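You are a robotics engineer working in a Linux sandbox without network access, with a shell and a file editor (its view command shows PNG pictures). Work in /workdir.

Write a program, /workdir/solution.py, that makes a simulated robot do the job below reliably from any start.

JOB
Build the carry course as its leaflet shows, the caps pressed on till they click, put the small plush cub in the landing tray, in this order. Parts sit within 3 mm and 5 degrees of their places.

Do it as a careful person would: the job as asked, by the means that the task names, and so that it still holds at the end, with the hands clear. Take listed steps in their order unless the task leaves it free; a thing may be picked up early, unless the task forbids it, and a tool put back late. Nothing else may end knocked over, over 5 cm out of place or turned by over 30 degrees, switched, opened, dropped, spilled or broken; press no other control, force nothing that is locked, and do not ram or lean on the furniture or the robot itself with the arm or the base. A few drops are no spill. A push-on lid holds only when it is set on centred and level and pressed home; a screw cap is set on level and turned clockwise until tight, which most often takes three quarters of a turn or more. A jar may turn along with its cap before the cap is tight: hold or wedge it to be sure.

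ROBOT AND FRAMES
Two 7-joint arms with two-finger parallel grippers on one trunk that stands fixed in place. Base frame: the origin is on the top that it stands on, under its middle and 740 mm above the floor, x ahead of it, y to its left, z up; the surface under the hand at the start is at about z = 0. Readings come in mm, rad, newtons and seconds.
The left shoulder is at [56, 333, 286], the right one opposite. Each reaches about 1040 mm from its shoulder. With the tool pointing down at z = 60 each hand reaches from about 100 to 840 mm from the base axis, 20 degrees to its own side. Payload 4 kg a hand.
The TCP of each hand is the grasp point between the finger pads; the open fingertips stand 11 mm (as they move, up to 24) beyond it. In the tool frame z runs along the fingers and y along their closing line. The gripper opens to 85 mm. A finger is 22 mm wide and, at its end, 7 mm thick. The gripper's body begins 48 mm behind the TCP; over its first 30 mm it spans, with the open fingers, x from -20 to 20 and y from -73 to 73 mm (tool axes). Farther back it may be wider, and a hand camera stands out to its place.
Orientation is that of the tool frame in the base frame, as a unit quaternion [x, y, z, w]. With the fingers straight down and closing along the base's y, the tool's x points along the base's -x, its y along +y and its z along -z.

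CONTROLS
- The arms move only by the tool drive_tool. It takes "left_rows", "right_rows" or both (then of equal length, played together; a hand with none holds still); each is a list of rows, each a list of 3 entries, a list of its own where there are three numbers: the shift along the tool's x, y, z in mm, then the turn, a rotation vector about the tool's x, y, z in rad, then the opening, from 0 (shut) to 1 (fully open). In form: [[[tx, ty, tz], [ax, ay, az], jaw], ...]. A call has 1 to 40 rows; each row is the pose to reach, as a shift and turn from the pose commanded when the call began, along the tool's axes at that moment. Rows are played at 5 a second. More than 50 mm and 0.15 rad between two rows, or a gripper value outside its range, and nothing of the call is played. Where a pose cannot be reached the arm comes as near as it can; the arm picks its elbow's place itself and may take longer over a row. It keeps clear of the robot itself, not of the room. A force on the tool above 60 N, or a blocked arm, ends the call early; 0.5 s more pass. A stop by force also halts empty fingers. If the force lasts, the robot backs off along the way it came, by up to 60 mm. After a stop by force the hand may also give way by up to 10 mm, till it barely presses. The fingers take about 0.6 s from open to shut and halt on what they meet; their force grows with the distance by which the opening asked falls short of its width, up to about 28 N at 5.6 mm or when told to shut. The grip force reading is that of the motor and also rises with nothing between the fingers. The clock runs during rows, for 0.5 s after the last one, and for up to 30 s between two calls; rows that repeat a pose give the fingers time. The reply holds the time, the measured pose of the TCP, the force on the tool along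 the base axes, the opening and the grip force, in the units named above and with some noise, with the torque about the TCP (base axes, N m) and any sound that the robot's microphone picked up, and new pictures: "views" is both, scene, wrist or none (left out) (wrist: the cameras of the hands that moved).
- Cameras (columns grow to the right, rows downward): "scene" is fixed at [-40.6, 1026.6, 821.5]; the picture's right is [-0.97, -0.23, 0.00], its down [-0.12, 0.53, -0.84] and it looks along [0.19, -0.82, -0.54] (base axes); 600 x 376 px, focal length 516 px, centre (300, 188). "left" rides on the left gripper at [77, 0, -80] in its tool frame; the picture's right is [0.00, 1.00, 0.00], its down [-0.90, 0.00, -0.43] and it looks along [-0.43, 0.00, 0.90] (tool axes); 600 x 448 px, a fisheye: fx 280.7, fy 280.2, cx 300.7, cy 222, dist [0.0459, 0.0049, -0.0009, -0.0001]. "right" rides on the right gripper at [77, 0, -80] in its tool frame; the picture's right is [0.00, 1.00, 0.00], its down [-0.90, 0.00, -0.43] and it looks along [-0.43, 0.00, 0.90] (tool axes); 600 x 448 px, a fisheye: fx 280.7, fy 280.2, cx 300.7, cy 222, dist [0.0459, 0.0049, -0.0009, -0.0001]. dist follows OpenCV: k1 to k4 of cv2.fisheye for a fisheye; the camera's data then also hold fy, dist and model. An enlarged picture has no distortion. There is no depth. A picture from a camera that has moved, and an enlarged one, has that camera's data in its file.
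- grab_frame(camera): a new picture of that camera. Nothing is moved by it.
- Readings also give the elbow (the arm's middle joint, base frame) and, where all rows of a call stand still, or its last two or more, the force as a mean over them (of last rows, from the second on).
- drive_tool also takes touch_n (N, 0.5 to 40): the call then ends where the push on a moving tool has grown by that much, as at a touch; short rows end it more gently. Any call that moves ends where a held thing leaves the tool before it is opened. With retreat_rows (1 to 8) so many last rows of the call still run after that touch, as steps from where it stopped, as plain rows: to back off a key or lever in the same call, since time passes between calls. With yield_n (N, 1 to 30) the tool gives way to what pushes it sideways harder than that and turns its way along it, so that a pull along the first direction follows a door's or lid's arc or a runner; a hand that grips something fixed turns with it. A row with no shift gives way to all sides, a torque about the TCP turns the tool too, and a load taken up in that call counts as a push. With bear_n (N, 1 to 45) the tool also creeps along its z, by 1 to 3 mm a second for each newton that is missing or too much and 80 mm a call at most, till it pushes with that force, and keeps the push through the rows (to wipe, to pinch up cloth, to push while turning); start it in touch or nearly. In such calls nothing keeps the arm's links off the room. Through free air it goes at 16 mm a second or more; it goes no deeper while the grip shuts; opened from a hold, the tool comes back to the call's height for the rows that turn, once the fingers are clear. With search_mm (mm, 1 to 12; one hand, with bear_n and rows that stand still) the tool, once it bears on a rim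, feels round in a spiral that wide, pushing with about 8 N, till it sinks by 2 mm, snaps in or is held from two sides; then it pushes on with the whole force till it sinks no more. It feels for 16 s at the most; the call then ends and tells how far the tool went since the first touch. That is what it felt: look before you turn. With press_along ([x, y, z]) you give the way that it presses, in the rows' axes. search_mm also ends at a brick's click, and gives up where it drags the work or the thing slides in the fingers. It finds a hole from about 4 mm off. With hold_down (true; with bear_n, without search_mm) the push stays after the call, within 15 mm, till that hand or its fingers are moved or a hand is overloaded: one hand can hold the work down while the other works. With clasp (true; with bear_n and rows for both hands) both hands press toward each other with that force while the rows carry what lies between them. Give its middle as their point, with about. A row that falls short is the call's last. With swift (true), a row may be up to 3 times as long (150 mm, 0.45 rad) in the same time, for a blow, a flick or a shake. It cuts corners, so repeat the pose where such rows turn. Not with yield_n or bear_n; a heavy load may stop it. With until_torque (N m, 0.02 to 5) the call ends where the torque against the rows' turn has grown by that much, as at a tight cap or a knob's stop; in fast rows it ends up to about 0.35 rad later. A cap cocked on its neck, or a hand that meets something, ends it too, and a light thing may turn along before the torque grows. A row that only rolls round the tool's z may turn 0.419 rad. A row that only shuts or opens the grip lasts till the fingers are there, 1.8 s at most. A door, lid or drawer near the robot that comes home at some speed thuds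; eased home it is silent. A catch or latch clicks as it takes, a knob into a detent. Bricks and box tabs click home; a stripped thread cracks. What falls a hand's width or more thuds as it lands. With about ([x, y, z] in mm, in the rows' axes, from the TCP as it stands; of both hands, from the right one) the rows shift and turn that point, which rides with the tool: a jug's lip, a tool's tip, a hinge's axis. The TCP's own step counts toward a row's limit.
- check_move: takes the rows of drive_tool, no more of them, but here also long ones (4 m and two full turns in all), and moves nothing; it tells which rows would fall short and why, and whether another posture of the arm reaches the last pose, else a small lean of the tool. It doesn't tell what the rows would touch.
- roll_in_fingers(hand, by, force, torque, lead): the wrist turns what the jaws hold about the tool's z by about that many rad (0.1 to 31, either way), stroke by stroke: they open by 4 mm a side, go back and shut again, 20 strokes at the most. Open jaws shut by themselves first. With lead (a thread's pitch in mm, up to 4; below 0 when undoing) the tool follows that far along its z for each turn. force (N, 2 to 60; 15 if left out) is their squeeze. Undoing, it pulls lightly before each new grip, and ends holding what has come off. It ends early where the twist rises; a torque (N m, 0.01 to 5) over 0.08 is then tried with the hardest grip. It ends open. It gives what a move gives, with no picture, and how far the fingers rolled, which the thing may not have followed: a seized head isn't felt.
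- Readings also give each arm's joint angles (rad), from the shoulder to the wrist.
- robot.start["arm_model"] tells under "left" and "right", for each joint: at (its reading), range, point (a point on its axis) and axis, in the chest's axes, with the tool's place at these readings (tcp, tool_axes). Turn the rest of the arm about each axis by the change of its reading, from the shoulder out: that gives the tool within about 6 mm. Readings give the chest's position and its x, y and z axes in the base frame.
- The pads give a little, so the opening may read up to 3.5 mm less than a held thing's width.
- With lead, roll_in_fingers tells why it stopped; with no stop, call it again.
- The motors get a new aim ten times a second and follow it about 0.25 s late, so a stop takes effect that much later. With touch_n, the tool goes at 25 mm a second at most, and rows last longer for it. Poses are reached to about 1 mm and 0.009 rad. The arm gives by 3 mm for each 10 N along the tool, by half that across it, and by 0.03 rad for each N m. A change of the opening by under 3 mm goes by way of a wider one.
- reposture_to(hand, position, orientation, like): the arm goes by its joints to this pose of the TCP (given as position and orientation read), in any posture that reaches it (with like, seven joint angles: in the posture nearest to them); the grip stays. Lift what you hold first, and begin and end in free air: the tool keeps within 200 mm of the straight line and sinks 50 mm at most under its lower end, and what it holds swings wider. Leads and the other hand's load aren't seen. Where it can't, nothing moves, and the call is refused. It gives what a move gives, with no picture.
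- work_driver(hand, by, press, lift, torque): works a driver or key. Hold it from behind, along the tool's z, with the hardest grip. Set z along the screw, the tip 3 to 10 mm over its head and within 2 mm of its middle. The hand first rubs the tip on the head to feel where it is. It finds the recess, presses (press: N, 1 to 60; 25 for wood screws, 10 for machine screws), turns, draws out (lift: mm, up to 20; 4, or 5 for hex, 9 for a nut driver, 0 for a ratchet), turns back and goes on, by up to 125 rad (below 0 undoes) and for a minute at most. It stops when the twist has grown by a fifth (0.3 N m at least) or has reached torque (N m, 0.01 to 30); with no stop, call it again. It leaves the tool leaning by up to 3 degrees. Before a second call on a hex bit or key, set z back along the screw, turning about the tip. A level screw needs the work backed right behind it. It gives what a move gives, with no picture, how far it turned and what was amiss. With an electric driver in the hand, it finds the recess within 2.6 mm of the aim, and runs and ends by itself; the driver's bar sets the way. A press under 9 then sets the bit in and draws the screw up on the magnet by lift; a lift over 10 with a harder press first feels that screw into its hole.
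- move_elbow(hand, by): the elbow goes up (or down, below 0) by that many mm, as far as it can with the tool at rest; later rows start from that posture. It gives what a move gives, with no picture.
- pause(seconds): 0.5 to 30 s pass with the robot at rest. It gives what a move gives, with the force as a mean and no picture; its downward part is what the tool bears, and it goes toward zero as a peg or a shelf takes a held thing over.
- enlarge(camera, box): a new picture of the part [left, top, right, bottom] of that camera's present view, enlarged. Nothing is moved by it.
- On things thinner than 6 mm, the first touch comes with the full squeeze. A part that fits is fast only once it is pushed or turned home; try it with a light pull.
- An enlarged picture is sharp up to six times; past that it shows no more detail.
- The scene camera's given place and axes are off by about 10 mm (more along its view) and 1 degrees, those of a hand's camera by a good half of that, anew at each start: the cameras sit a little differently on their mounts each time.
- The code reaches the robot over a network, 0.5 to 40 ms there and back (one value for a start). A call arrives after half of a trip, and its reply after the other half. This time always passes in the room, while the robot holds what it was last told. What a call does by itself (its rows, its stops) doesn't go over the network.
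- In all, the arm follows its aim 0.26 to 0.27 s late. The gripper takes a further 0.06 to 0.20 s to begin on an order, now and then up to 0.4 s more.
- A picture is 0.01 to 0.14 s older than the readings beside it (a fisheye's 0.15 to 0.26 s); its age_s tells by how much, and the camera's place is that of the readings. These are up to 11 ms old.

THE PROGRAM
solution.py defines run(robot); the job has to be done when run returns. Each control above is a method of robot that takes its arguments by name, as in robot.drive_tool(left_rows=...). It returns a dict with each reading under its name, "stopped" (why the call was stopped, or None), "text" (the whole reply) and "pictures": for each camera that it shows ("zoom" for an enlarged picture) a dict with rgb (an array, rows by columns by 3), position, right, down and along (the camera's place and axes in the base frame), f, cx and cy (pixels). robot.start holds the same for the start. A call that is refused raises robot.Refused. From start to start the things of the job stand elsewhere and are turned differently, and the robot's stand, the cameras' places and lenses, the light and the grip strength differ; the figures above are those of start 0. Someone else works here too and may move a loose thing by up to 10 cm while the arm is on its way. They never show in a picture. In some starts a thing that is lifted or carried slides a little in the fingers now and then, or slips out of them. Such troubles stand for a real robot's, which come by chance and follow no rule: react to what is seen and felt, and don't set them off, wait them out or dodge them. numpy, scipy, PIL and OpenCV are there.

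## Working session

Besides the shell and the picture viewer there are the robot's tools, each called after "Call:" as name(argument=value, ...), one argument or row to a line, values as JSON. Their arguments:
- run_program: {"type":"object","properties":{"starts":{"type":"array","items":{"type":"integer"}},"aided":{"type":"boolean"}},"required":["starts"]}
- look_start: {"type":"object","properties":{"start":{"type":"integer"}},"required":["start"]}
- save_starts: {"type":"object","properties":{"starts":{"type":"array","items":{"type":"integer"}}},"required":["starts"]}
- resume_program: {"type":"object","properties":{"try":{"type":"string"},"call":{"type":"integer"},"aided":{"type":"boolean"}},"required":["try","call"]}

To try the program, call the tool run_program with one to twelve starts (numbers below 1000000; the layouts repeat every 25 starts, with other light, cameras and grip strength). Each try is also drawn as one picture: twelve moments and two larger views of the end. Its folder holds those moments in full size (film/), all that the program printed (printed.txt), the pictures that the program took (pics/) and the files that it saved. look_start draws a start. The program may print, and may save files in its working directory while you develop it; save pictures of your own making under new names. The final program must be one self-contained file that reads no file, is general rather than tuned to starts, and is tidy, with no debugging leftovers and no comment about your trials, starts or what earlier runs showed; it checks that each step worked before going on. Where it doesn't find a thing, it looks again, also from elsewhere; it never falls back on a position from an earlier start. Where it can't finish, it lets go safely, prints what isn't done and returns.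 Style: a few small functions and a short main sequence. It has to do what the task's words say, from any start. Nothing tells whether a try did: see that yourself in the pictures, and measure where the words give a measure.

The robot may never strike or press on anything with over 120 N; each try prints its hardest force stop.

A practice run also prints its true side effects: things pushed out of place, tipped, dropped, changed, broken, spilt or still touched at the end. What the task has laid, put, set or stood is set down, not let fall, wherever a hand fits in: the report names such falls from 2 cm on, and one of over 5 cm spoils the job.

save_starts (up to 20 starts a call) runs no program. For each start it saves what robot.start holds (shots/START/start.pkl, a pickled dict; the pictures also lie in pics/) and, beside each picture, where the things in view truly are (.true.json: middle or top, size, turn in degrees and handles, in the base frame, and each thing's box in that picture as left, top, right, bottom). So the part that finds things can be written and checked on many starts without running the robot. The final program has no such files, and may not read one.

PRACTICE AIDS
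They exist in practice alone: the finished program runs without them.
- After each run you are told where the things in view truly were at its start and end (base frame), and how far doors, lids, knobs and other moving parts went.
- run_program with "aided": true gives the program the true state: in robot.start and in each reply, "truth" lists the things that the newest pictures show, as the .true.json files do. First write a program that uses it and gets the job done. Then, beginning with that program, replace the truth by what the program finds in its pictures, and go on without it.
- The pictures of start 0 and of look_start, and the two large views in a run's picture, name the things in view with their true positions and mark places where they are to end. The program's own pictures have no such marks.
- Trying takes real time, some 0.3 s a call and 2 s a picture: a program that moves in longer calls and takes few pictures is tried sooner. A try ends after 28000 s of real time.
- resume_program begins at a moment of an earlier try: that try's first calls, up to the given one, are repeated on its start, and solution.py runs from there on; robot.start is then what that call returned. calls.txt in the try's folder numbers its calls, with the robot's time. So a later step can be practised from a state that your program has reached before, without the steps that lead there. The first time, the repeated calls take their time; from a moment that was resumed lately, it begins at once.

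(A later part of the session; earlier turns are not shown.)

```bash
cd /workdir/dev; cat p3_vision.py p4_arm.py
```

```text
# ---------------------------------------------------------------------------- seeing

CELL = 3
PLAN = np.dstack(np.meshgrid(np.arange(-201, 700, CELL), np.arange(-651, 652, CELL), indexing="ij"))
TABLE_COLOUR = np.array([135, 150, 160], np.float32)
HUES = {    # middle and half range of the hue in degrees, least and most saturation
    "red": (2, 12, 0.35, 2), "orange": (22, 6.5, 0.45, 2), "wood": (34, 5.5, 0.35, 2),
    "yellow": (51, 11, 0.28, 2), "green": (125, 30, 0.3, 2), "blue": (217, 15, 0.55, 2),
    "table": (205, 35, 0.07, 0.35)}
GREYS = {"white": (-0.04, 110), "steel": (-0.11, 60)}      # least warmth and least brightness
# How far a guess may be off, along and about three axes.
FLAT = (30, 30, 0, 0, 0, 0.3)
LOOSE = (30, 30, 10, 0.2, 0.2, 0.3)
LENS = (6, 6, 6, 0.012, 0.012, 0.012, 0.003)


def likeness(rgb, colour):
    """How much each colour looks like the named one, from 0 to 1."""
    def above(value, limit, soft):
        return np.clip(0.5 + (value - limit) / soft, 0, 1)

    if colour == "striped":
        return np.maximum(likeness(rgb, "red"), likeness(rgb, "white"))
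    hue, saturation, value = cv2.split(cv2.cvtColor(np.nan_to_num(rgb), cv2.COLOR_RGB2HSV))
    if colour == "dark":
        return above(95, value, 40) * above(0.5, saturation, 0.2) * np.isfinite(rgb[..., 0])
    if colour in GREYS:
        warmth = np.nan_to_num(rgb[..., 0] - rgb[..., 2]) / (value + 1)
        return (above(0.28, saturation, 0.1) * above(warmth, GREYS[colour][0], 0.06)
                * above(value, GREYS[colour][1], 30))
    middle, spread, least, most = HUES[colour]
    return (above(spread, abs((hue - middle + 180) % 360 - 180), 4) * above(value, 35, 20)
            * above(saturation, least, least / 2) * above(most, saturation, 0.1))


class Camera:
    """What is learnt of a hand camera: its colour cast, and how it truly sits and magnifies."""

    def __init__(self):
        self.gain = np.ones(3, np.float32)
        self.error = np.zeros(7)


class View:
    """One picture of a hand camera."""

    def __init__(self, picture, camera, given=None):
        self.data, self.camera, self.given = picture, camera, given
        if given is None:
            axes = np.array([picture[axis] for axis in ("right", "down", "along")]).T
            self.given = frame(picture["position"], Rotation.from_matrix(axes).as_rotvec())
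        self.rgb = cv2.GaussianBlur(picture["rgb"].astype(np.float32), (0, 0), 0.8)

    def eye(self):
        return self.given @ frame(self.camera.error[:3], self.camera.error[3:6])

    def project(self, points):
        data, seen = self.data, apply(inv(self.eye()), points)
        if "dist" in data:
            aside = np.hypot(seen[..., 0], seen[..., 1]) + 1e-9
            angle = np.arctan2(aside, seen[..., 2])
            scale = angle * np.polyval([*data["dist"][::-1], 1], np.minimum(angle, 1.3) ** 2) / aside
        else:
            scale = 1 / np.maximum(seen[..., 2], 1e-3)
        focal = np.array([data["f"], data.get("fy", data["f"])]) * (1 + self.camera.error[6])
        return seen[..., :2] * scale[..., None] * focal + (data["cx"], data["cy"])

    def colours(self, pixels):
        """The colours at a table of pixel places; nan outside the picture."""
        found = cv2.remap(self.rgb, pixels.astype(np.float32), None, cv2.INTER_LINEAR,
                          borderValue=(np.nan,) * 3)
        if "dist" in self.data:
            found[norm(pixels - (self.data["cx"], self.data["cy"]), axis=-1) > 310] = np.nan
        return found * self.camera.gain

    def blank(self, cloud):
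        """Leave out what a convex thing covers."""
        cv2.fillConvexPoly(self.rgb, cv2.convexHull(self.project(cloud).astype(np.int32)), (np.nan,) * 3)

    def plan(self, height, screens=()):
        """The picture as a map of the level plane at that height, without what the screens hide."""
        plan = self.colours(self.project(np.dstack([PLAN, np.full(PLAN.shape[:2], height)])))
        eye = self.eye()[:3, 3]
        for pose, half, radius in screens:
            rays = apply(pose, block(*np.outer(half + radius, (-1, 1)))) - eye
            shade = eye[:2] + rays[:, :2] * (eye[2] - height) / np.maximum(-rays[:, 2:], 30)
            cells = (shade - PLAN[0, 0])[:, ::-1] / CELL
            cv2.fillConvexPoly(plan, cv2.convexHull(cells.astype(np.int32)), (np.nan,) * 3)
        return plan

    def balance(self):
        """Take the camera's colour cast from the table top."""
        rgb = self.plan(0)[(abs(PLAN - (250, 0)) < (200, 430)).all(-1)]
        grey = rgb[(rgb.max(1) > 50) & (rgb.min(1) > 0.6 * rgb.max(1))]
        self.camera.gain = self.camera.gain * TABLE_COLOUR / np.median(grey, axis=0)


def stencil(patches, yaw):
    """Weights that add up a turned pattern of patches, one table for each colour."""
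    size = int(max(np.hypot(abs(x) + a, abs(y) + b) for _, x, y, a, b, _ in patches) / CELL) + 1
    cells = np.dstack(np.mgrid[-size:size + 1, -size:size + 1]) * CELL @ level(yaw=yaw)[:2, :2]
    tables = {}
    for colour, x, y, length, width, weight in patches:
        cover = np.clip(((length, width) - abs(cells - (x, y))) / CELL + 0.5, 0, 1).prod(-1)
        tables[colour] = tables.get(colour, 0) + weight * cover / cover.sum()
    return tables


def matches(view, kind, floor=0, screens=(), near=None):
    """Level poses at which the kind's pattern shows in the view, the best first."""
    plan = view.plan(floor + kind.patch_height, screens)
    maps = {colour: likeness(plan, colour) for colour in {patch[0] for patch in kind.patches}}
    scores = np.array([sum(cv2.filter2D(maps[colour], -1, table, borderType=cv2.BORDER_CONSTANT)
                           for colour, table in stencil(kind.patches, yaw).items()) for yaw in kind.yaws])
    best = scores.max(0)
    if near is not None:
        best[norm(PLAN - near[:2, 3], axis=-1) > 30] = 0
    for _ in range(6):
        cell = np.unravel_index(best.argmax(), best.shape)
        if best[cell] < 0.5:
            return
        yield level(*PLAN[cell], floor, kind.yaws[scores[:, cell[0], cell[1]].argmax()])
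        best[norm(PLAN - PLAN[cell], axis=-1) < (20 if kind is CAP else 45)] = 0


def outline(cloud, eye):
    """Points on a convex cloud's outline as seen from eye, and the outline's direction at each."""
    towards = Rotation.align_vectors([(0, 0, 1)], [cloud.mean(0) - eye])[0]
    rays = towards.apply(cloud - eye)
    flat = 1000 * rays[:, :2] / np.maximum(rays[:, 2:], 1)
    corners = cloud[cv2.convexHull(flat.astype(np.float32), returnPoints=False).ravel()]
    sides = np.roll(corners, -1, axis=0) - corners
    lengths = norm(sides, axis=1)
    ends = np.cumsum(lengths)
    along = np.linspace(0, ends[-1], int(np.clip(ends[-1] / 1.5, 24, 160)) + 2)[1:-1]
    side = np.searchsorted(ends, along)
    ways = sides[side] / lengths[side, None]
    return corners[side] + ways * (along - ends[side] + lengths[side])[:, None], ways


def edges(view, cloud, colour, pose, reach):
    """Look up to reach mm across a shape's outline for its edge.

    Gives rows of: the point on the shape (3), the edge's pixel (2), the outward direction (2)
    and whether an edge was found. Points outside the picture are left out.
    """
    eye = apply(inv(pose), view.eye()[:3, 3])
    points, ways = outline(cloud, eye)
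    pixels = view.project(apply(pose, points))
    along = view.project(apply(pose, points + 0.1 * ways)) - pixels
    outward = along[:, ::-1] * (1, -1) / (norm(along, axis=1, keepdims=True) + 1e-9)
    span = int(np.clip(reach * view.data["f"] / norm(cloud.mean(0) - eye), 2, 60))
    steps = np.arange(-span - 3, span + 4)
    rgb = view.colours(pixels[:, None] + steps[:, None] * outward[:, None])
    change = np.nan_to_num(norm(rgb[:, 2:] - rgb[:, :-2], axis=2))
    before, middle, after = change[:, 1:-3], change[:, 2:-2], change[:, 3:-1]
    strength = middle * (middle >= before) * (middle >= after)
    if colour:
        inside = likeness(rgb, colour)
        strength *= inside[:, :-6] - inside[:, 6:] > 0.4
    rows = np.arange(len(points))
    best = (np.sqrt(strength) / (1 + (steps[3:-3] / span) ** 2)).argmax(1)
    a, b, c = before[rows, best], middle[rows, best], after[rows, best]
    across = best - span + np.clip((c - a) / (2 * (2 * b - a - c) + 1e-6), -0.5, 0.5)
    found = np.c_[points, pixels + across[:, None] * outward, outward, strength[rows, best] > 5]
    return found[np.isfinite(rgb[:, span + 3, 0])]


def fit(views, kind, guess, slack, pivot=None, reach=8):
    """Move a guessed pose till the kind's shapes lie on the edges in the views.

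    slack tells how far the guess may be off along and about the pivot's axes; seven more values
    let the camera's error be learnt too. Gives the pose and the share of outline that was found.
    """
    camera, pivot = views[0].camera, level(*kind.points(guess).mean(0)) if pivot is None else pivot
    scales, first_error = np.r_[slack, np.zeros(13 - len(slack))], camera.error
    basis = np.diag(scales)[scales > 0]

    def state(x):
        change = x @ basis
        camera.error = first_error + change[6:]
        return pivot @ frame(change[:3], change[3:6]) @ inv(pivot) @ guess

    def misfit(x):
        pose = state(x)
        return np.concatenate([((view.project(apply(pose, e[:, :3])) - e[:, 3:5]) * e[:, 5:7]).sum(1)
                               for view, e in zip(views, seen)])

    x = np.zeros(len(basis))
    for reach in np.geomspace(reach, 0.8, 5):
        seen = [np.vstack([edges(view, *shape, state(x), reach) for shape in kind.shapes]) for view in views]
        found = np.concatenate([e[:, 7] for e in seen])
        zoom = np.concatenate([np.full(len(e), view.data["f"] / apart(view.eye(), guess))
                               for view, e in zip(views, seen)])
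        spread = np.maximum(0.35 * reach * zoom, 0.6)
        for _ in range(3):
            miss = misfit(x)
            slopes = np.array([misfit(x + 1e-3 * unit) - miss for unit in np.eye(len(x))]) / 1e-3
            weights = found / (spread ** 2 + miss ** 2) / 4
            x -= np.linalg.solve(slopes * weights @ slopes.T + np.eye(len(x)), slopes * weights @ miss + x)
    share = (found * (abs(misfit(x)) < np.maximum(0.5 * zoom, 1))).sum() / max(len(found), 30) / kind.shows
    pose = state(x)
    if kind.alike is ROUND:     # its turn about its own axis does not show
        pose[:3, :3] = Rotation.align_vectors([pose[:3, 2]], [guess[:3, 2]])[0].as_matrix() @ guess[:3, :3]
    return pose, share


def best_fit(views, kind, guesses, slack, pivot=None, reach=8):
    """The best of several fits: pose, share and the guess it came from. The first guess is favoured."""
    fits = [(*fit(views, kind, guess, slack, pivot, reach), guess) for guess in guesses]
    return max(fits, key=lambda found: found[1] + 0.04 * (found is fits[0]))


# ---------------------------------------------------------------------------- moving

MARGIN = 22         # room that the hand keeps on its way


class Arm:
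    """One arm with its hand, its camera and what it holds."""

    def __init__(self, robot, side):
        self.robot, self.side, self.camera = robot, side, Camera()
        self.sign = 1 if side == "left" else -1
        self.shoulder = np.array([60, 330 * self.sign, 286])
        self.opening, self.board = WIDE_OPEN, None
        self.held = self.grip = None        # the kind of thing in the hand, and the tool's pose on it
        self.heard = ""                     # since the fingers last moved
        self.read(robot.start)
        self.aim = self.pose
        self.sample = robot.start["pictures"][side]
        self.mount = inv(self.pose) @ View(self.sample, self.camera).given

    def read(self, reply):
        turn = Rotation.from_quat(reply[f"{self.side}_orientation"]).as_rotvec()
        self.pose = frame(reply[f"{self.side}_position"], turn)
        self.gap, self.squeeze = reply[f"{self.side}_finger_gap"], reply[f"{self.side}_grasp_force"]
        self.heard += str(reply.get("heard", ""))
        self.roll = self.sign * reply[f"{self.side}_joint angles"][6]

    def rows(self, poses):
        rows, last = [], np.zeros(3)
        for pose in poses:
            shift, turn = offset(self.aim, pose)
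            if norm(turn - last) > np.pi:
                turn *= 1 - 2 * np.pi / norm(turn)
            rows.append([shift.tolist(), turn.tolist(), self.opening / WIDE_OPEN])
            last = turn
        return {f"{self.side}_rows": rows}

    def can_follow(self, poses):
        picked = np.unique(np.linspace(0, len(poses) - 1, 40).round().astype(int))
        try:
            text = self.robot.check_move(**self.rows([poses[i] for i in picked]))["text"]
        except self.robot.Refused as refusal:
            note("check refused", refusal)  #D
            return False
        if "fall short" in text: note("check", text)  #D
        return "fall short" not in text

    def drive(self, poses, **touch):
        """Go through the poses. With touch_n a touch may end the move; tells whether one did."""
        for first in range(0, len(poses), 18):
            some = poses[first:first + 18]
            reply = self.robot.drive_tool(**self.rows(some), **touch)
            self.read(reply)
            short = reply["stopped"] or apart(self.pose, some[-1]) > 12
            self.aim = self.pose if short else some[-1]
            if self.held and (self.gap < 1.2 or self.squeeze < 1):
                name, self.held = self.held.name, None
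                raise Trouble(f"the {name} is not in the fingers")
            if short and touch:
                return True
            if short:
                raise Trouble(f"the {self.side} arm did not get through")
        return False

    def move(self, pose, step=20, **touch):
        return self.drive(between(self.aim, pose, step), **touch)

    def settle(self, pose):
        """Move to a pose, and make up for what the arm falls short by."""
        if self.move(pose, 5, touch_n=6):
            return
        for _ in range(3):
            miss = pose[:2, 3] - self.pose[:2, 3]
            if norm(miss) < 0.8:
                break
            self.drive([level(*0.6 * miss) @ self.aim] * 2)

    def set_opening(self, opening):
        self.held, self.heard, self.opening = None, "", min(opening, WIDE_OPEN)
        self.drive([self.aim])

    def look(self, points=None):
        """A picture taken at rest: the whole view, or enlarged round the points."""
        self.drive([self.aim] * 3)
        if points is None:
            picture = self.robot.grab_frame(camera=self.side)["pictures"][self.side]
        else:
            pixels = View(self.sample, self.camera, self.pose @ self.mount).project(points)
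            low, high = pixels.min(0), pixels.max(0)
            half = np.clip((high - low).max() / 2 + 20, 55, 200)
            middle = np.clip((low + high) / 2, half, np.array(self.sample["rgb"].shape[1::-1]) - half)
            box = [int(value) for value in (*(middle - half), *(middle + half))]
            picture = self.robot.enlarge(camera=self.side, box=box)["pictures"]["zoom"]
        view = View(picture, self.camera)
        for cloud in hand_shapes(self.gap):
            view.blank(apply(self.pose, cloud))
        return view

    def balls(self):
        """The hand and its load as balls in the tool frame."""
        return loaded_balls(self.held, self.grip) if self.held else hand_balls(self.opening)

    def azimuth(self, pose):
        """The direction from the shoulder; behind the column it is counted round the outer side."""
        x, y, _ = pose[:3, 3] - self.shoulder
        return wrapped(np.arctan2(y, x) - self.sign * 0.8) + self.sign * 0.8

    def roll_at(self, pose):
        """The last joint's angle at that pose with the elbow up, mirrored for the right arm."""
        return wrapped(np.pi + self.azimuth(backed(pose, 310)) - heading(pose))

    def slack(self, poses):
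        """How far the poses keep from the near and the far end of the arm's reach."""
        stretch = norm(np.array(poses)[:, :3] @ (0, 0, -310, 1) - self.shoulder, axis=1)
        return min(stretch.min() - 250, 722 - stretch.max())

    def swing(self, start, end, roll):
        """Poses round the arm's column from start to end, turning the way that the wrist can."""
        ends = np.array([(norm(pose[:2, 3] - self.shoulder[:2]), self.azimuth(pose), pose[2, 3])
                         for pose in (start, end)])
        change = ends[1] - ends[0]
        yaw = roll + change[1] - wrapped(roll + change[1] - heading(end) + heading(start))
        rest = offset(start, level(yaw=-yaw) @ end)[1]
        count = int(max(norm(change * (1, ends[:, 0].max(), 1)) / 40, (abs(yaw) + norm(rest)) / 0.13)) + 1
        poses = []
        for share in np.arange(1, count + 1) / count:
            radius, azimuth, height = ends[0] + share * change
            poses.append(level(yaw=share * yaw) @ start @ frame(turn=share * rest))
            poses[-1][:3, 3] = (self.shoulder[0] + radius * np.cos(azimuth),
                                self.shoulder[1] + radius * np.sin(azimuth), height)
        return poses

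    def routes(self, start, end, roll, balls, solids):
        """Clear ways up from start, round the column and down to end; the lowest first."""
        solids = solids + [BOOKS]
        ends = room([start, end], balls, solids).min(1)
        for height in (0, *range(int(min(start[2, 3], end[2, 3])) + 35, 420, 35)):
            first, last = (raised(pose, max(0, height - pose[2, 3])) for pose in (start, end))
            route = between(start, first) + self.swing(first, last, roll) + between(last, end)
            away = norm(np.array(route)[:, None, :2, 3] - (start[:2, 3], end[:2, 3]), axis=2)
            needed = np.minimum((ends + 0.25 * away).min(1) - 3, MARGIN)
            if self.slack(route) > 0 and (room(route, balls, solids).min(1) > needed).all():
                yield route

    def travel(self, end, solids):
        """Go to a pose by a clear way; the last stretch is felt for."""
        for route in islice(self.routes(self.aim, end, self.roll, self.balls(), solids), 4):
            if self.can_follow(route):
                self.drive(route[:-1])
                if self.drive(route[-1:], touch_n=8):
                    raise Trouble(f"the {self.side} hand met something on its way")
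                return
        raise Trouble(f"the {self.side} arm finds no clear way")

    def go_high(self, pose, solids):
        """Rise above everything and go to a high pose, with the elbow up."""
        if apart(self.pose, pose) < 5:
            return
        self.aim = self.pose
        if self.aim[2, 3] < pose[2, 3] - 15:
            rise = between(self.aim, raised(self.aim, pose[2, 3] - self.aim[2, 3]))
            if not self.can_follow(rise):
                with suppress(Trouble):
                    self.travel(pose, solids)
            with suppress(Trouble):
                self.move(raised(self.aim, pose[2, 3] - self.aim[2, 3]), 40)
        self.set_opening(WIDE_OPEN)
        like = [-self.sign * self.azimuth(pose), 0.2, 0, 1.6, 0, 1.3, self.sign * self.roll_at(pose)]
        self.read(self.robot.reposture_to(hand=self.side, position=pose[:3, 3].tolist(), like=like,
                                          orientation=Rotation.from_matrix(pose[:3, :3]).as_quat().tolist()))
        self.aim = pose
```

```bash
cd /workdir/dev; cat p5_scene.py
```

```text
# ---------------------------------------------------------------------------- finding things

# High places to look from: side, x, y and heading. The first of each side is its usual one.
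LOOKOUTS = [("left", 400, 150, np.pi), ("right", 400, -150, np.pi), ("right", 300, -430, np.pi),
            ("left", 250, 130, np.pi), ("left", 330, 450, np.pi), ("right", 200, 60, 2.5),
            ("left", 60, 640, -1.9), ("left", 480, 330, np.pi), ("right", 480, -330, np.pi)]
HIGH = 350
SURE = 0.45         # the share of its outline that a thing has to show


def locate(arm, kind, guesses):
    """Just how a thing lies, from two high views and some guesses; None if it is not there."""
    points, start = np.vstack([kind.points(guess) for guess in guesses]), arm.aim
    views = [arm.look(points)]
    first, share, _ = best_fit(views, kind, guesses, LOOSE)
    note("  first", kind.name, guesses[0], first, share)  #D
    if share < SURE:
        return None
    arm.move(level(-80, 80 * arm.sign) @ start, 40)
    views.append(arm.look(points))
    arm.move(start, 40)
    ray = views[0].eye()[:3, 3] - first[:3, 3]
    nearer = [level(*ray / ray[2] * rise) @ first for rise in (-14, 0, 14, 28)]
    propped, share, _ = best_fit(views, kind, guesses + nearer, LOOSE)
    resting, resting_share, _ = best_fit(views, kind, guesses, FLAT)
    note("located", kind.name, propped, share, resting, resting_share)  #D
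    if resting_share > max(0.75 * share, SURE):
        return resting
    return propped if share > SURE else None


class Bench:
    """The two arms, and the things that they have seen on the table."""

    def __init__(self, robot):
        self.arms = {side: Arm(robot, side) for side in ("right", "left")}
        self.things = []

    def waiting(self, kind):
        return [thing for thing in self.things if thing.kind is kind and not thing.seated]

    def record(self, kind, pose):
        """Take a thing into the list, in place of the nearest one known or else the one seen longest ago."""
        known = self.waiting(kind)
        same = [thing for thing in known if apart(thing.pose, pose) < 18]
        if same or sum(thing.kind is kind for thing in self.things) == kind.count:
            self.things.remove((same + known)[0])
        self.things.append(Thing(kind, pose))
        return self.things[-1]

    def solids(self, without=None):
        return [TABLE] + ROBOT_SOLIDS + [s for thing in self.things if thing is not without for s in thing.solids()]

    def park(self, arm):
        arm.go_high(downward(290, 480 * arm.sign, HIGH, np.pi), self.solids())

    def go_to(self, side, x, y, yaw):
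        for arm in self.arms.values():
            if arm.side != side:
                self.park(arm)
        self.arms[side].go_high(downward(x, y, HIGH, yaw), self.solids())
        return self.arms[side]

    def call(self, arm):
        self.go_to(*next(lookout for lookout in LOOKOUTS if lookout[0] == arm.side))

    def floor(self, pose):
        """The height of what lies under a pose: the board or the table."""
        on_board = any((abs(apply(inv(board.pose), pose[:3, 3])[:2]) < (90, 210)).all()
                       for board in self.waiting(BOARD))
        return 16 * on_board

    def screens(self, kind):
        """What hides the table and could be taken for a thing of that kind."""
        tall = [thing for thing in self.things if thing.kind is LEAFLET or thing.seated and thing.kind is not TRAY]
        return ROBOT_SOLIDS + [solid for thing in tall if kind is not LEAFLET for solid in thing.solids()]

    def spots(self, view, kind):
        """Places on the table or the board at which a view seems to show a thing of that kind."""
        if not kind.holds:
            return matches(view, kind, 0, self.screens(kind))
        return (pose for floor in (0, 16) for pose in matches(view, kind, floor, self.screens(kind))
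                if floor == self.floor(pose) and apart(view.eye(), pose) < (540 if kind in (TRAY, CUB, POST) else 750))

    def notice(self, view, kind):
        """Bring the list of things of one kind up to date with a view."""
        missing = kind.count - sum(thing.kind is kind and thing.seated for thing in self.things)
        fits = (fit([view], kind, spot, FLAT) if kind.shapes else (spot, 1) for spot in self.spots(view, kind))
        seen = [self.record(kind, pose) for pose, _ in islice((f for f in fits if f[1] > SURE), missing)]
        for thing in seen: note("sight", kind.name, thing.pose)  #D
        return seen

    def search(self, arm, view, kind, hints):
        """Look closely at each place where a thing of that kind may be, and give the first that is there."""
        if not (kind.shapes and kind.holds):
            return next(iter(self.notice(view, kind)), None)
        places = chain(([hint] for hint in hints),
                       ([thing.pose] for thing in self.waiting(kind) if kind in (BAR, TRAY)),
                       ([spot @ rest for rest in kind.rests] for spot in self.spots(view, kind)),
                       ([thing.pose] for thing in self.waiting(kind) if kind in (POST, CAP)))
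        for guesses in places:
            pose = locate(arm, kind, guesses)
            if pose is not None and all(apart(pose, thing.pose) > 9 for thing in self.things if thing.seated):
                return self.record(kind, pose)
        return None

    def find(self, kind, side="left", hints=()):
        """Look from one high place after another till a thing of that kind is found."""
        first = next(lookout for lookout in LOOKOUTS if lookout[0] == side)
        for lookout in sorted(LOOKOUTS, key=lambda lookout: lookout is not first):
            arm = self.go_to(*lookout)
            view = arm.look()
            view.balance()
            for other in (BAR, CAP, TRAY, CUB) if kind.holds else ():
                self.notice(view, other)
            thing = self.search(arm, view, kind, hints if lookout in LOOKOUTS[:2] else ())
            if thing:
                return thing
        raise Trouble(f"the {kind.name} was not found")


def calibrate(bench, arm):
    """Learn how the hand camera sits, and just where the board is, from four views of it."""
    bench.find(LEAFLET, arm.side)
    board = bench.find(BOARD, arm.side)
    bench.call(arm)
    views = [arm.look(BOARD.points(board.pose))]
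    for along, height, turn in ((-110, 170, -1.5), (0, 100, 0), (70, 200, 1.5)):
        spot = board.pose @ level(y=along * arm.sign)
        arm.travel(downward(*spot[:2, 3], height, arm.azimuth(spot) + np.pi + turn * arm.sign), bench.solids())
        views.append(arm.look(apply(spot, block((-90, 90), (-90, 90), (16,)))))
    arm.board, share, _ = best_fit(views, BOARD, [board.pose], FLAT + LENS)
    note("calibrated", arm.side, arm.board, share, (arm.camera.error * [1, 1, 1, 1e3, 1e3, 1e3, 1e3]), arm.camera.gain)  #D
    if share < SURE:
        raise Trouble(f"the {arm.side} camera could not be calibrated on the board")
    board.pose = arm.board


# ---------------------------------------------------------------------------- choosing a grip

TILTS = np.radians([0, -12, 12, -24, 24, -36, 36, -46, 46, -56, 56])


def hover(kind, pose):
    """Where the hand waits before a grip and after it."""
    return backed(pose, 85 if kind in (POST, CUB) else 60)


def lifted(pose):
    return backed(raised(pose, 28), 32)


def above_seat(kind, pose):
    return raised(pose, kind.depth + 26)


def grips(kind):
    """Tool poses on a part, each with its opening and with how much less well it holds."""
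    for (x, y, yaw), tilt, (high, tip), (narrow, opening) in product(
            kind.holds, TILTS, enumerate(kind.tip_heights), enumerate(kind.openings)):
        height = tip + 10 * np.cos(tilt) + 11 * abs(np.sin(tilt))
        aside = abs(y if kind is TRAY else x) * (2 if kind.alike is ROUND else 0.08)
        yield backed(downward(x, y, height, yaw, tilt), 14), opening, 3 * high + 1.5 * narrow + aside


def awkwardness(arm, kind, pose, opening, solids):
    """How tight a pose is for the hand, the arm's reach and its wrist; infinite if it can't be."""
    waiting, tilt = hover(kind, pose), np.arccos(np.clip(-pose[2, 2], -1, 1))
    if tilt > 1.1:
        return np.inf
    slack, roll = arm.slack([pose, waiting, raised(lifted(pose), 30)]), abs(arm.roll_at(pose))
    if slack < 0 or roll > 2.85:
        return np.inf
    poses = [pose, backed(pose, 15), backed(pose, 35), waiting, lifted(pose), raised(waiting, 70)]
    clear = room(poses, hand_balls(opening), solids).min(0)
    if clear.min() < 0.5:
        return np.inf
    return np.maximum(20 / (clear + 1) - 0.6, 0).sum() + 40 / (slack + 10) + 2 * max(roll - 1.8, 0) + 3 * tilt


def best_end(arm, kind, seats, grip, solids):
    """Of several poses for a held thing, the one that suits the hand best, with its cost."""
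    costs = [awkwardness(arm, kind, seat @ grip, kind.release, solids) + 0.3 * abs(arm.roll_at(seat @ grip))
             for seat in seats]
    return min(costs), seats[np.argmin(costs)]


def plans(arm, thing, seats, solids):
    """Ways for an arm to take a thing to one of the seats: (cost, grip, opening, seat), the best first."""
    kind, found = thing.kind, []
    picks = [(cost + awkwardness(arm, kind, thing.pose @ grip, opening, solids), grip, opening)
             for grip, opening, cost in grips(kind)]
    for cost, grip, opening in sorted((pick for pick in picks if pick[0] < np.inf), key=lambda pick: pick[0])[:60]:
        extra, end = best_end(arm, kind, seats, grip, solids)
        if extra < np.inf:
            found.append((cost + extra, grip, opening, end))
    return sorted(found, key=lambda plan: plan[0])


def choose(bench, thing, seat):
    """The best arm, grip, opening and seat pose for which the whole way is clear and in reach, if any."""
    kind, solids = thing.kind, bench.solids(without=thing)
    offers = {arm: plans(arm, thing, [arm.board @ seat @ level(yaw=yaw) for yaw in kind.alike], solids)
              for arm in bench.arms.values()}
    note("offers", [(a.side, len(o), round(float(o[0][0]), 1) if o else None) for a, o in offers.items()])  #D
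    for arm in sorted((arm for arm in offers if offers[arm]),
                      key=lambda arm: offers[arm][0][0] + 2 * (apart(arm.pose, thing.pose) > 600)):
        bench.call(arm)
        for cost, grip, opening, end in offers[arm][:30]:
            pose = thing.pose @ grip
            there = next(arm.routes(arm.aim, hover(kind, pose), arm.roll, hand_balls(opening), bench.solids()), None)
            carry = next(arm.routes(lifted(pose), above_seat(kind, end @ grip), arm.roll_at(pose),
                                    loaded_balls(kind, grip), solids), None)
            if there and carry and arm.can_follow(there + [pose] * 2 + carry + [end @ grip]):
                note("chosen", arm.side, cost, pose, end @ grip, opening)  #D
                return arm, grip, opening, end
            note("   no", cost, pose, bool(there), bool(carry))  #D
    return None


def shoves(arm, thing, solids):
    """Ways to push a thing into the open with shut fingers: (cost, first pose, last pose)."""
    balls = thing.kind.balls(thing.pose)
    bottom, top = (balls[:, 2] - balls[:, 3]).min(), (balls[:, 2] + balls[:, 3]).max()
    if top - bottom > 70:       # it would topple
        return
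    for yaw, share, sense in product(turns(15), (0.3, 0.5, 0.73), (0, np.pi)):
        line = level(*balls.mean(0)[:2], bottom + share * (top - bottom), yaw)
        along, aside, _ = apply(inv(line), balls[:, :3]).T
        behind = (along - balls[:, 3])[abs(aside) < 12 + balls[:, 3]].min() - 16
        first = line @ downward(behind, 0, 24, sense)
        way = [level(*line[:3, 0] * distance) for distance in range(0, 56, 11)]
        free = room(way, balls, solids[1:]).min(1)
        if free.min() > min(free[0], 0) - 0.5:
            tight = max(awkwardness(arm, thing.kind, step @ first, 0, solids) for step in way)
            yield tight + 8 * share - min(free[-1], 30), first, way[-1] @ first
```

```bash
cd /workdir/dev; cat p6_job.py; cat dbg.py ed.py t1.py t5.py lg.sh
```

```text
# ---------------------------------------------------------------------------- the job

IN_FINGERS = (1, 0.3, 4, 0.02, 0.04, 0.01)      # how far a guess at a held part may be off, in the tool's axes
IN_SEAT = (2, 2, 2, 0.02, 0.02, 0.02)
NUDGES = [(0, 0)] * 3 + [(radius * np.cos(a), radius * np.sin(a)) for radius in (1.1, 2) for a in turns(72)]
STEPS = ([(POST, seat) for seat in POST_SEATS] + [(BAR, BAR_SEAT)] + [(CAP, seat) for seat in CAP_SEATS]
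         + [(TRAY, TRAY_SEAT), (CUB, CUB_SEAT)])


def measure(arm, kind, guesses, slack, pivot=None):
    """A thing's pose from a close look, or None if it does not show where it is thought to be."""
    if kind is CUB:
        return next(matches(arm.look(), CUB, guesses[0][2, 3], near=guesses[0]), None)
    pose, share, _ = best_fit([arm.look(kind.points(guesses[0]))], kind, guesses, slack, pivot)
    note("measure", kind.name, guesses[0], "->", pose, share)  #D
    return pose if share > 0.3 else None


def confirm(arm, thing, within):
    """Make sure that a thing still lies where it did, and note its place more exactly."""
    found = measure(arm, thing.kind, [thing.pose], FLAT)
    if found is None or apart(found, thing.pose) > within + 6 * (thing.kind is CUB):
        raise Trouble(f"the {thing.kind.name} is no longer where it was")
    thing.pose = found


def grasp(bench, arm, thing, grip, opening):
    """Go to a thing and close the fingers on it."""
    kind = thing.kind
    arm.set_opening(opening)
    arm.travel(hover(kind, thing.pose @ grip), bench.solids())
    confirm(arm, thing, 6)
    pose = thing.pose @ grip
    arm.settle(backed(hover(kind, pose), -15))
    arm.move(arm.aim @ level(z=apart(arm.pose, pose)), 4, touch_n=4)
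    if apart(arm.pose, pose) > 5:
        raise Cramped(f"the fingers met something on their way to the {kind.name}")
    confirm(arm, thing, 3)
    arm.set_opening(kind.shut)
    arm.held, arm.grip = kind, inv(thing.pose) @ arm.pose
    aside = (inv(grip) @ arm.grip)[1, 3]
    arm.grip = arm.grip @ level(y=-aside)
    note("gripped", arm.pose, arm.gap, arm.squeeze, aside)  #D
    bench.things.remove(thing)


def lift(arm):
    clear = raised(arm.aim, 28)
    arm.drive(between(arm.aim, clear, 6) + between(clear, lifted(arm.aim), 12))


def regauge(arm):
    """Measure how the held part sits in the fingers; it may have slid down or swung."""
    kind, pads = arm.held, arm.pose @ level(z=14)
    swings = (0,) if kind in (CAP, CUB) else (0, -0.2, 0.2, -0.4, 0.4)
    guesses = [raised(pads @ frame(turn=(0, swing, 0)) @ level(z=-14) @ inv(arm.grip), -slide)
               for slide in range(0, 50 if kind is POST else 15, 5) for swing in swings]
    found = measure(arm, kind, guesses, IN_FINGERS, pads)
    if found is None:
        raise Trouble(f"the {kind.name} does not show in the fingers")
    arm.grip = inv(found) @ arm.pose


def insert(bench, arm, seat):
    """Lower the held part into its seat by touch; while it stays on the rim, measure and try again."""
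    kind = arm.held
    for nudge in NUDGES:
        regauge(arm)
        pose = level(*nudge) @ seat @ arm.grip
        if room([pose], hand_balls(kind.width), bench.solids()).min() < -3:
            break
        arm.settle(raised(pose, kind.depth + 3))
        note("entry", pose, arm.pose)  #D
        entered = raised(arm.aim, -8)
        arm.drive(between(arm.aim, entered, 1.5) + between(entered, raised(entered, -kind.depth), 4), touch_n=6)
        if arm.pose[2, 3] < pose[2, 3] + kind.depth - 4 and press_home(arm, pose[2, 3]):
            return
        arm.move(raised(pose, kind.depth + 8), 8)
    raise Trouble(f"the {kind.name} does not go into its place")


def press_home(arm, height):
    """Push the held part on till it clicks or the hand is down at that height; tells whether it is."""
    if "snap" not in arm.heard and (arm.held is CAP or arm.pose[2, 3] > height + 1.5):
        arm.move(raised(arm.aim, height - arm.pose[2, 3] - 10), 2, touch_n=25 if arm.held is CAP else 12)
    return "snap" in arm.heard or arm.pose[2, 3] < height + 2.5


def lay_down(bench, arm, seat):
    """Lower the soft cub till the tray bears it."""
    arm.settle(raised(seat @ arm.grip, CUB.depth + 15))
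    arm.move(raised(seat @ arm.grip, -2), 5, touch_n=7)
    if apart(arm.pose, seat @ arm.grip) > 12:
        raise Trouble("the cub does not go down into the tray")


def place(bench, arm, seat):
    """Carry the held thing to its seat, put it in, let go and see that it sits there."""
    kind = arm.held
    if kind is not CUB and apart(arm.pose @ inv(arm.grip), seat) < 4:      # it has dropped in by itself
        press_home(arm, arm.pose[2, 3] - 2)
    else:
        lift(arm)
        arm.travel(above_seat(kind, seat @ arm.grip), bench.solids())
        (lay_down if kind is CUB else insert)(bench, arm, seat)
    arm.set_opening(kind.release)
    arm.move(hover(kind, arm.aim), 12)
    found = measure(arm, kind, [seat], IN_SEAT)
    note("seated", found)  #D
    if found is None or apart(found, seat) > (20 if kind is CUB else 3):
        raise Trouble(f"the {kind.name} does not sit in its place")
    bench.things.append(Thing(kind, seat, seated=True))


def free_spot(bench, arm):
    """A place on the table where the held thing can be stood, well away from all else."""
    kind, solids = arm.held, bench.solids()
    places = sorted((level(x, y * arm.sign) for x in (180, 255, 330, 405) for y in range(-120, 500, 60)),
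                    key=lambda place: apart(place, arm.pose))
    for place in places:
        spots = [place @ level(yaw=yaw) for yaw in turns(45)]
        clear = room([spot @ arm.grip for spot in spots], arm.balls(), solids[1:]).min(1)
        if clear.max() > 20:
            cost, spot = best_end(arm, kind, [s for s, c in zip(spots, clear) if c > 20], arm.grip, solids[1:])
            if cost < 6:
                return spot
    raise Trouble(f"there is no room to set the {kind.name} down")


def let_go(bench, arm):
    """Set down what the hand still holds, on a free spot if it gets there, and draw back."""
    with suppress(Trouble):
        if arm.held:
            arm.move(raised(arm.aim, 40), 6)
            with suppress(Trouble):
                regauge(arm)
        if arm.held:
            arm.travel(raised(free_spot(bench, arm) @ arm.grip, 45), bench.solids())
    with suppress(Trouble):
        if arm.held:
            arm.move(raised(arm.aim, -arm.aim[2, 3]), 3, touch_n=4)
            bench.record(arm.held, arm.pose @ inv(arm.grip))
    arm.set_opening(max(arm.opening, arm.gap + 40 if arm.held is CUB else arm.gap + 14))
    if arm.pose[2, 3] < HIGH - 100:
        arm.move(backed(arm.aim, 50), 12, touch_n=15)


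def shove(bench, thing):
    """Push a thing gently out of a corner in which the fingers cannot get round it."""
    solids = bench.solids(without=thing)
    cost, first, last, arm = min(((*way, arm) for arm in bench.arms.values() for way in shoves(arm, thing, solids)),
                                 key=lambda way: way[0], default=(np.inf,) * 4)
    note("shove", cost, first, last)  #D
    if cost == np.inf:
        raise Trouble(f"no hand can get at the {thing.kind.name}")
    bench.call(arm)
    arm.set_opening(0)
    arm.travel(backed(first, 60), bench.solids())
    confirm(arm, thing, 6)
    arm.settle(backed(first, 25))
    arm.move(backed(arm.aim, -25), 4, touch_n=4)
    arm.move(arm.aim @ inv(first) @ last, 3, touch_n=25)
    arm.move(arm.aim @ frame((0, 0, -60)), 10)


def install(bench, kind, seat):
    """Get one thing into its seat, beginning anew when something goes wrong."""
    hints = holes = [holder.pose @ hole for holder in bench.waiting(HOLDER) for hole in HOLDER_HOLES if kind is POST]
    cramped = False
    for _ in range(8):
        thing = bench.find(kind, "right" if kind is TRAY else "left", hints)
        try:
            plan = None if cramped else choose(bench, thing, seat)
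            if plan is None:
                shove(bench, thing)
                cramped = False
                continue
            arm, grip, opening, end = plan
            grasp(bench, arm, thing, grip, opening)
            hints = [end] + holes
            return place(bench, arm, end)
        except Trouble as trouble:
            print(f"{trouble}; trying again")
            cramped = isinstance(trouble, Cramped)
            for arm in bench.arms.values():
                let_go(bench, arm)
    raise Trouble(f"the {kind.name} could not be put in its place")


def run(robot):
    robot = Spy(robot)  #D
    bench, done = Bench(robot), 0
    try:
        for arm in bench.arms.values():
            calibrate(bench, arm)
        holder = bench.find(HOLDER)
        bench.things += [Thing(POST, holder.pose @ hole) for hole in HOLDER_HOLES]
        for kind, seat in STEPS:
            install(bench, kind, seat)
            done += 1
        print("The course is built and the cub lies in the tray.")
    except (Trouble, robot.Refused) as trouble:
        print(f"Stopped: {trouble}. Not done:", ", ".join(kind.name for kind, _ in STEPS[done:]))
    for arm in bench.arms.values():
        with suppress(Trouble, robot.Refused):
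            if arm.held:
                let_go(bench, arm)
            bench.park(arm)
def show(T): return f'({T[0,3]:.1f},{T[1,3]:.1f},{T[2,3]:.1f} y{np.degrees(heading(T)):.1f} t{np.degrees(np.arccos(np.clip(abs(T[2,2]),0,1))):.1f})'
CALLS=[0,0.0,0]
def note(*a):
    print(f'[{CALLS[0]} {CALLS[1]:.0f}s]',*[show(x) if isinstance(x,np.ndarray) and x.shape==(4,4) else (np.round(np.array(x,float),2).tolist() if isinstance(x,(np.ndarray,float,np.floating)) else x) for x in a],file=LOG(),flush=True)
_LOG=[]
def LOG():
    import sys
    if not CALLS[0]: return sys.stdout
    if not _LOG: _LOG.append(open('log.txt','w'))
    return _LOG[0]
_print=print
def print(*a,**k):
    _print(*a,**k)
    if 'file' not in k and CALLS[0]: _print(f'[{CALLS[0]} {CALLS[1]:.0f}s] !!!!',*a,file=LOG(),flush=True)
class Spy:
    def __init__(s,r): s.r=r; s.start=r.start; s.Refused=r.Refused; s.old={}
    def __getattr__(s,name):
        def call(**kw):
            CALLS[0]+=1
            r=getattr(s.r,name)(**kw)
            CALLS[1]=r.get('time',CALLS[1])
            h=kw.get('hand') or ('left' if 'left_rows' in kw else 'right')
            if (name=='drive_tool' and (r['stopped'] or len(kw)>1 or r.get('heard'))):
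                note('  ',name[:5],h,{k:v for k,v in kw.items() if k in('touch_n','bear_n','search_mm')},r[h+'_position'],'F',r[h+'_force'],'gap',r[h+'_finger_gap'],(r['stopped'] or '')[11:80],r.get('heard',''))
            return r
        return call

import pickle as _pk
FITS=[];_PICS={}
_fit=fit; _best=best_fit
def _log(views,kind,**k):
    if all('dist' not in v.data for v in views) and CALLS[0]:
        for v in views:
            if not hasattr(v,'_p'): v._p={**v.data,'rgb':cv2.imencode('.jpg',v.data['rgb'],[1,95,cv2.IMWRITE_JPEG_SAMPLING_FACTOR,cv2.IMWRITE_JPEG_SAMPLING_FACTOR_444])[1],'blank':getattr(v,'_b',[])}
        FITS.append(dict(call=CALLS[0],kind=kind.name,pics=[v._p for v in views],gain=views[0].camera.gain,error=views[0].camera.error.copy(),**k))
        _pk.dump(FITS,open('fits.pkl','wb'))
def best_fit(views,kind,guesses,slack,pivot=None,reach=8):
    out=_best(views,kind,guesses,slack,pivot,reach)
    _log(views,kind,guesses=guesses,guess=out[2],slack=slack,pivot=pivot,reach=reach,out=out)
    return out
_blank=View.blank
def _bl(s,c): s._b=getattr(s,'_b',[])+[c]; _blank(s,c)
View.blank=_bl
def edit(f,*pairs):
    import glob
    f=glob.glob(f'/workdir/dev/{f}*.py')[0]
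    s=open(f).read()
    for a,b in zip(pairs[::2],pairs[1::2]):
        assert s.count(a)==1,(s.count(a),a)
        s=s.replace(a,b)
    open(f,'w').write(s)
import sys,pickle,time,json; sys.path.insert(0,'dev')
exec(''.join(open(f'dev/{n}.py').read() for n in ('p1_geometry','p2_things','p3_vision','p4_arm','p5_scene','p6_job','dbg')))
np.set_printoptions(suppress=True,linewidth=200,precision=2)
from sheet import sheet
def draw(view,shapes,pose,reach=1):
    im=view.data['rgb'].copy(); m=np.isnan(view.rgb[...,0]); im[m]=im[m]//2+np.uint8([0,0,60])
    for s in shapes:
        e=edges(view,*s,pose,reach); uv=view.project(apply(pose,e[:,:3]))
        for u,r in zip(uv,e):
            ok=r[7] and norm(u-r[3:5])<max(1,0.5*view.data['f']/apart(view.eye(),pose))
            cv2.circle(im,tuple(np.round(u).astype(int)),1,(0,255,0) if ok else (255,0,255),-1)
    return im

from PIL import Image
import glob
def load(run,n,cam=None):
    d=glob.glob(f'/workdir/runs/{run}*')[0]
    f=glob.glob(f'{d}/pics/{n:03d}_*.json'); f=[x for x in f if 'true' not in x][0]
    j=json.load(open(f)); j=j.get('camera',j) if isinstance(j.get('camera'),dict) else j
    p={k:(np.array(v) if isinstance(v,list) else v) for k,v in j.items()}; p['rgb']=np.array(Image.open(f[:-4]+'png').convert('RGB'))
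    return View(p,cam or Camera())
KINDS={k.name:k for k in (BOARD,HOLDER,POST,BAR,CAP,TRAY)}
def mk(p,c):
    v=View({**p,'rgb':cv2.imdecode(p['rgb'],1)},c)
    for b in p.get('blank',[]): v.blank(b)
    return v
def fits(run):
    out=[]
    for d in sorted(glob.glob(f'/workdir/runs/{run}*/fits.pkl')):
        for e in pickle.load(open(d,'rb')):
            c=Camera(); c.gain=e['gain']; c.error=e['error'].copy(); e['cam']=c; e['run']=d.split('/')[-2]
            e['views']=lambda e=e,c=c:[mk(p,c) for p in e['pics']]
            out.append(e)
    return out
exec(open('dev/t1.py').read())
def cam(run,side):
    import re
    l=[l for l in open(f'runs/{run}/log.txt') if 'calibrated '+side in l][0]
    a,b=re.findall(r'\[([^\]]*)\]',l)[1:3]
    c=Camera(); c.error=np.array(eval(a))/[1,1,1,1e3,1e3,1e3,1e3]; c.gain=np.float32(eval(b)); return c
def wide(run,n):
    side='left' if glob.glob(f'runs/{run}/pics/{n:03d}_left.png') else 'right'
    v=load(run,n,cam(run,side))
    mount=frame((77,0,-80))@frame(turn=Rotation.from_matrix(np.array([[0,1,0],[-.903,0,-.43],[-.43,0,.903]]).T).as_rotvec())
    for c in hand_shapes(85): v.blank(apply(v.given@inv(mount),c))
    return v
#!/bin/bash
# lg.sh RUN [pattern]: the notable lines of a run's logs
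for d in /workdir/runs/$1*; do echo "== $(basename $d)"; grep -E "${2:-!!!!|shove|thud|check}" $d/log.txt | cut -c1-${W:-170}; done
```

```bash
cd /workdir; ls; ls runs | tail -60; du -sh runs; df -h /workdir | tail -1; cat dev/t4.py dev/t6.py dev/x7.py
```

```text
dev
pics
runs
shots
solution.py
start0
v
002_start0
003_start0
004_start0
005_start0
006_start9
007_start12
007_start6
008_start0
008_start1
009_start0
009_start2
009_start4
009_start6
010_start0
011_start0
012_start4
013_start1
013_start5
013_start7
013_start8
014_start25
014_start29
014_start34
014_start36
015_start30
015_start54
015_start59
015_start61
016_start1
017_start1
018_start27
018_start28
018_start31
018_start32
018_start33
018_start35
018_start37
018_start38
018_start39
018_start40
018_start41
018_start86
953M	runs
/dev/vda        252G  2.4G   79G   3% /
exec(open('dev/t1.py').read())
from col import truth
class Fake:
    Refused=ValueError
    def __init__(s,n): s.start=pickle.load(open(f'shots/{n}/start.pkl','rb'))
def setup(n,robot=None):
    b=Bench(robot or Fake(n)); T=truth(n)
    bx=[t for t in T if 'cub' in t['name']][0]['centre'][0]; B=level(bx,0)
    for a in b.arms.values(): a.board=B
    b.things=[Thing(BOARD,B),Thing(HOLDER,level(bx+80,290,0,np.pi/2)),Thing(CUB,level(bx,125,16,np.pi/2))]
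    b.things+=[Thing(POST,b.things[1].pose@h) for h in HOLDER_HOLES]
    for t in T:
        x,y,z=t['centre']; a=np.radians(t.get('yaw',0))
        if 'cap' in t['name']: b.things.append(Thing(CAP,level(x,y)))
        if 'bar' in t['name']: b.things.append(Thing(BAR,level(x,y,0,a+np.pi/2)))
        if 'tray' in t['name']: b.things.append(Thing(TRAY,level(x,y,0,a)))
        if 'leaf' in t['name']: b.things.append(Thing(LEAFLET,level(x,y,0,a+np.pi/2)@level(-96)))
    return b
if __name__=='__main__':
  for n in map(int,sys.argv[1:]):
    b=setup(n); print('start',n)
    for kind,seat in STEPS:
        th=b.waiting(kind)[0]; sol=b.solids(th); t=time.time(); out=[]
        for a in b.arms.values():
            P=plans(a,th,[a.board@seat@level(yaw=y) for y in kind.alike],sol); ok=None
            lo=next(l for l in LOOKOUTS if l[0]==a.side); S=downward(*lo[1:3],HIGH,lo[3])
            for i,(c,g,o,e) in enumerate(P[:30]):
                p=th.pose@g
                r1=next(a.routes(S,hover(kind,p),a.roll_at(S),hand_balls(o),b.solids()),None)
                r2=next(a.routes(lifted(p),above_seat(kind,e@g),a.roll_at(p),loaded_balls(kind,g),sol),None)
                if r1 and r2: ok=f'{a.side[0]}{i} {c:.1f} {show(p)} o{o} h{max(q[2,3] for q in r2):.0f}'; break
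            out.append(ok or f'{a.side[0]} none/{len(P)}')
        print('  ',kind.name,' | '.join(out),f'{time.time()-t:.0f}s')
        th.pose=a.board@seat; th.seated=True
import sys; sys.path.insert(0,'dev')
exec(open('dev/t4.py').read().split("if __name__")[0])
rng=np.random.default_rng(0); res=[]
while len(res)<40:
    n=int(rng.integers(20)); b=setup(n); b.things.remove(b.waiting(POST)[0])
    sp=level(rng.uniform(150,480),rng.uniform(-150,330),0,rng.uniform(0,6.28)); sp[2,3]=b.floor(sp)
    th=Thing(POST,sp@POST.rests[0]); sol=b.solids()
    if room([np.eye(4)],POST.balls(th.pose),sol).min()<-0.1: continue
    out=[]
    for a in b.arms.values():
        P=plans(a,th,[a.board@POST_SEATS[0]@level(yaw=y) for y in POST.alike],sol)
        out.append(f'{P[0][0]:.0f}' if P else '-')
    res.append(out); print(f'{sp[0,3]:.0f},{sp[1,3]:.0f},{np.degrees(heading(sp)):.0f}:{"/".join(out)}',end='  ')
def run(robot):
    robot=Spy(robot); b=Bench(robot); a=b.arms['left']; del b.arms['right']
    r=Arm(robot,'right'); b.park(r)
    calibrate(b,a)
    holder=b.find(HOLDER); b.things+=[Thing(POST,holder.pose@h) for h in HOLDER_HOLES]
    rng=np.random.default_rng(int(robot.start['pictures']['left']['rgb'].sum()))
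    b.call(a); v=a.look()
    for k in (BAR,CAP,CUB): b.notice(v,k)
    for kind,seat in ((POST,POST_SEATS[0]),(POST,POST_SEATS[1]),(CAP,CAP_SEATS[0]),(CAP,CAP_SEATS[1]),(BAR,BAR_SEAT),(CUB,CUB_SEAT)):
        try:
            th=b.waiting(kind)[0]
            arm,grip,o,end=choose(b,th,seat); grasp(b,a,th,grip,o); lift(a)
            route=next(a.routes(a.aim,above_seat(kind,end@a.grip),a.roll,a.balls(),b.solids()))
            k=int(rng.integers(1,len(route)-1)); rows=a.rows(route[:k+2])
            for row in rows['left_rows'][k:]: row[2]=0.6
            rep=robot.drive_tool(**rows); a.read(rep); a.aim=a.pose; a.held=None; a.opening=51
            note('dropped',kind.name,route[k]@inv(a.grip),rep['stopped'],rep.get('heard'))
            b.call(a); a.look()
        except (Trouble,robot.Refused) as t: print(t); let_go(b,a)
    for lo in (LOOKOUTS[3],LOOKOUTS[4]):
        b.go_to(*lo); a.look()
```

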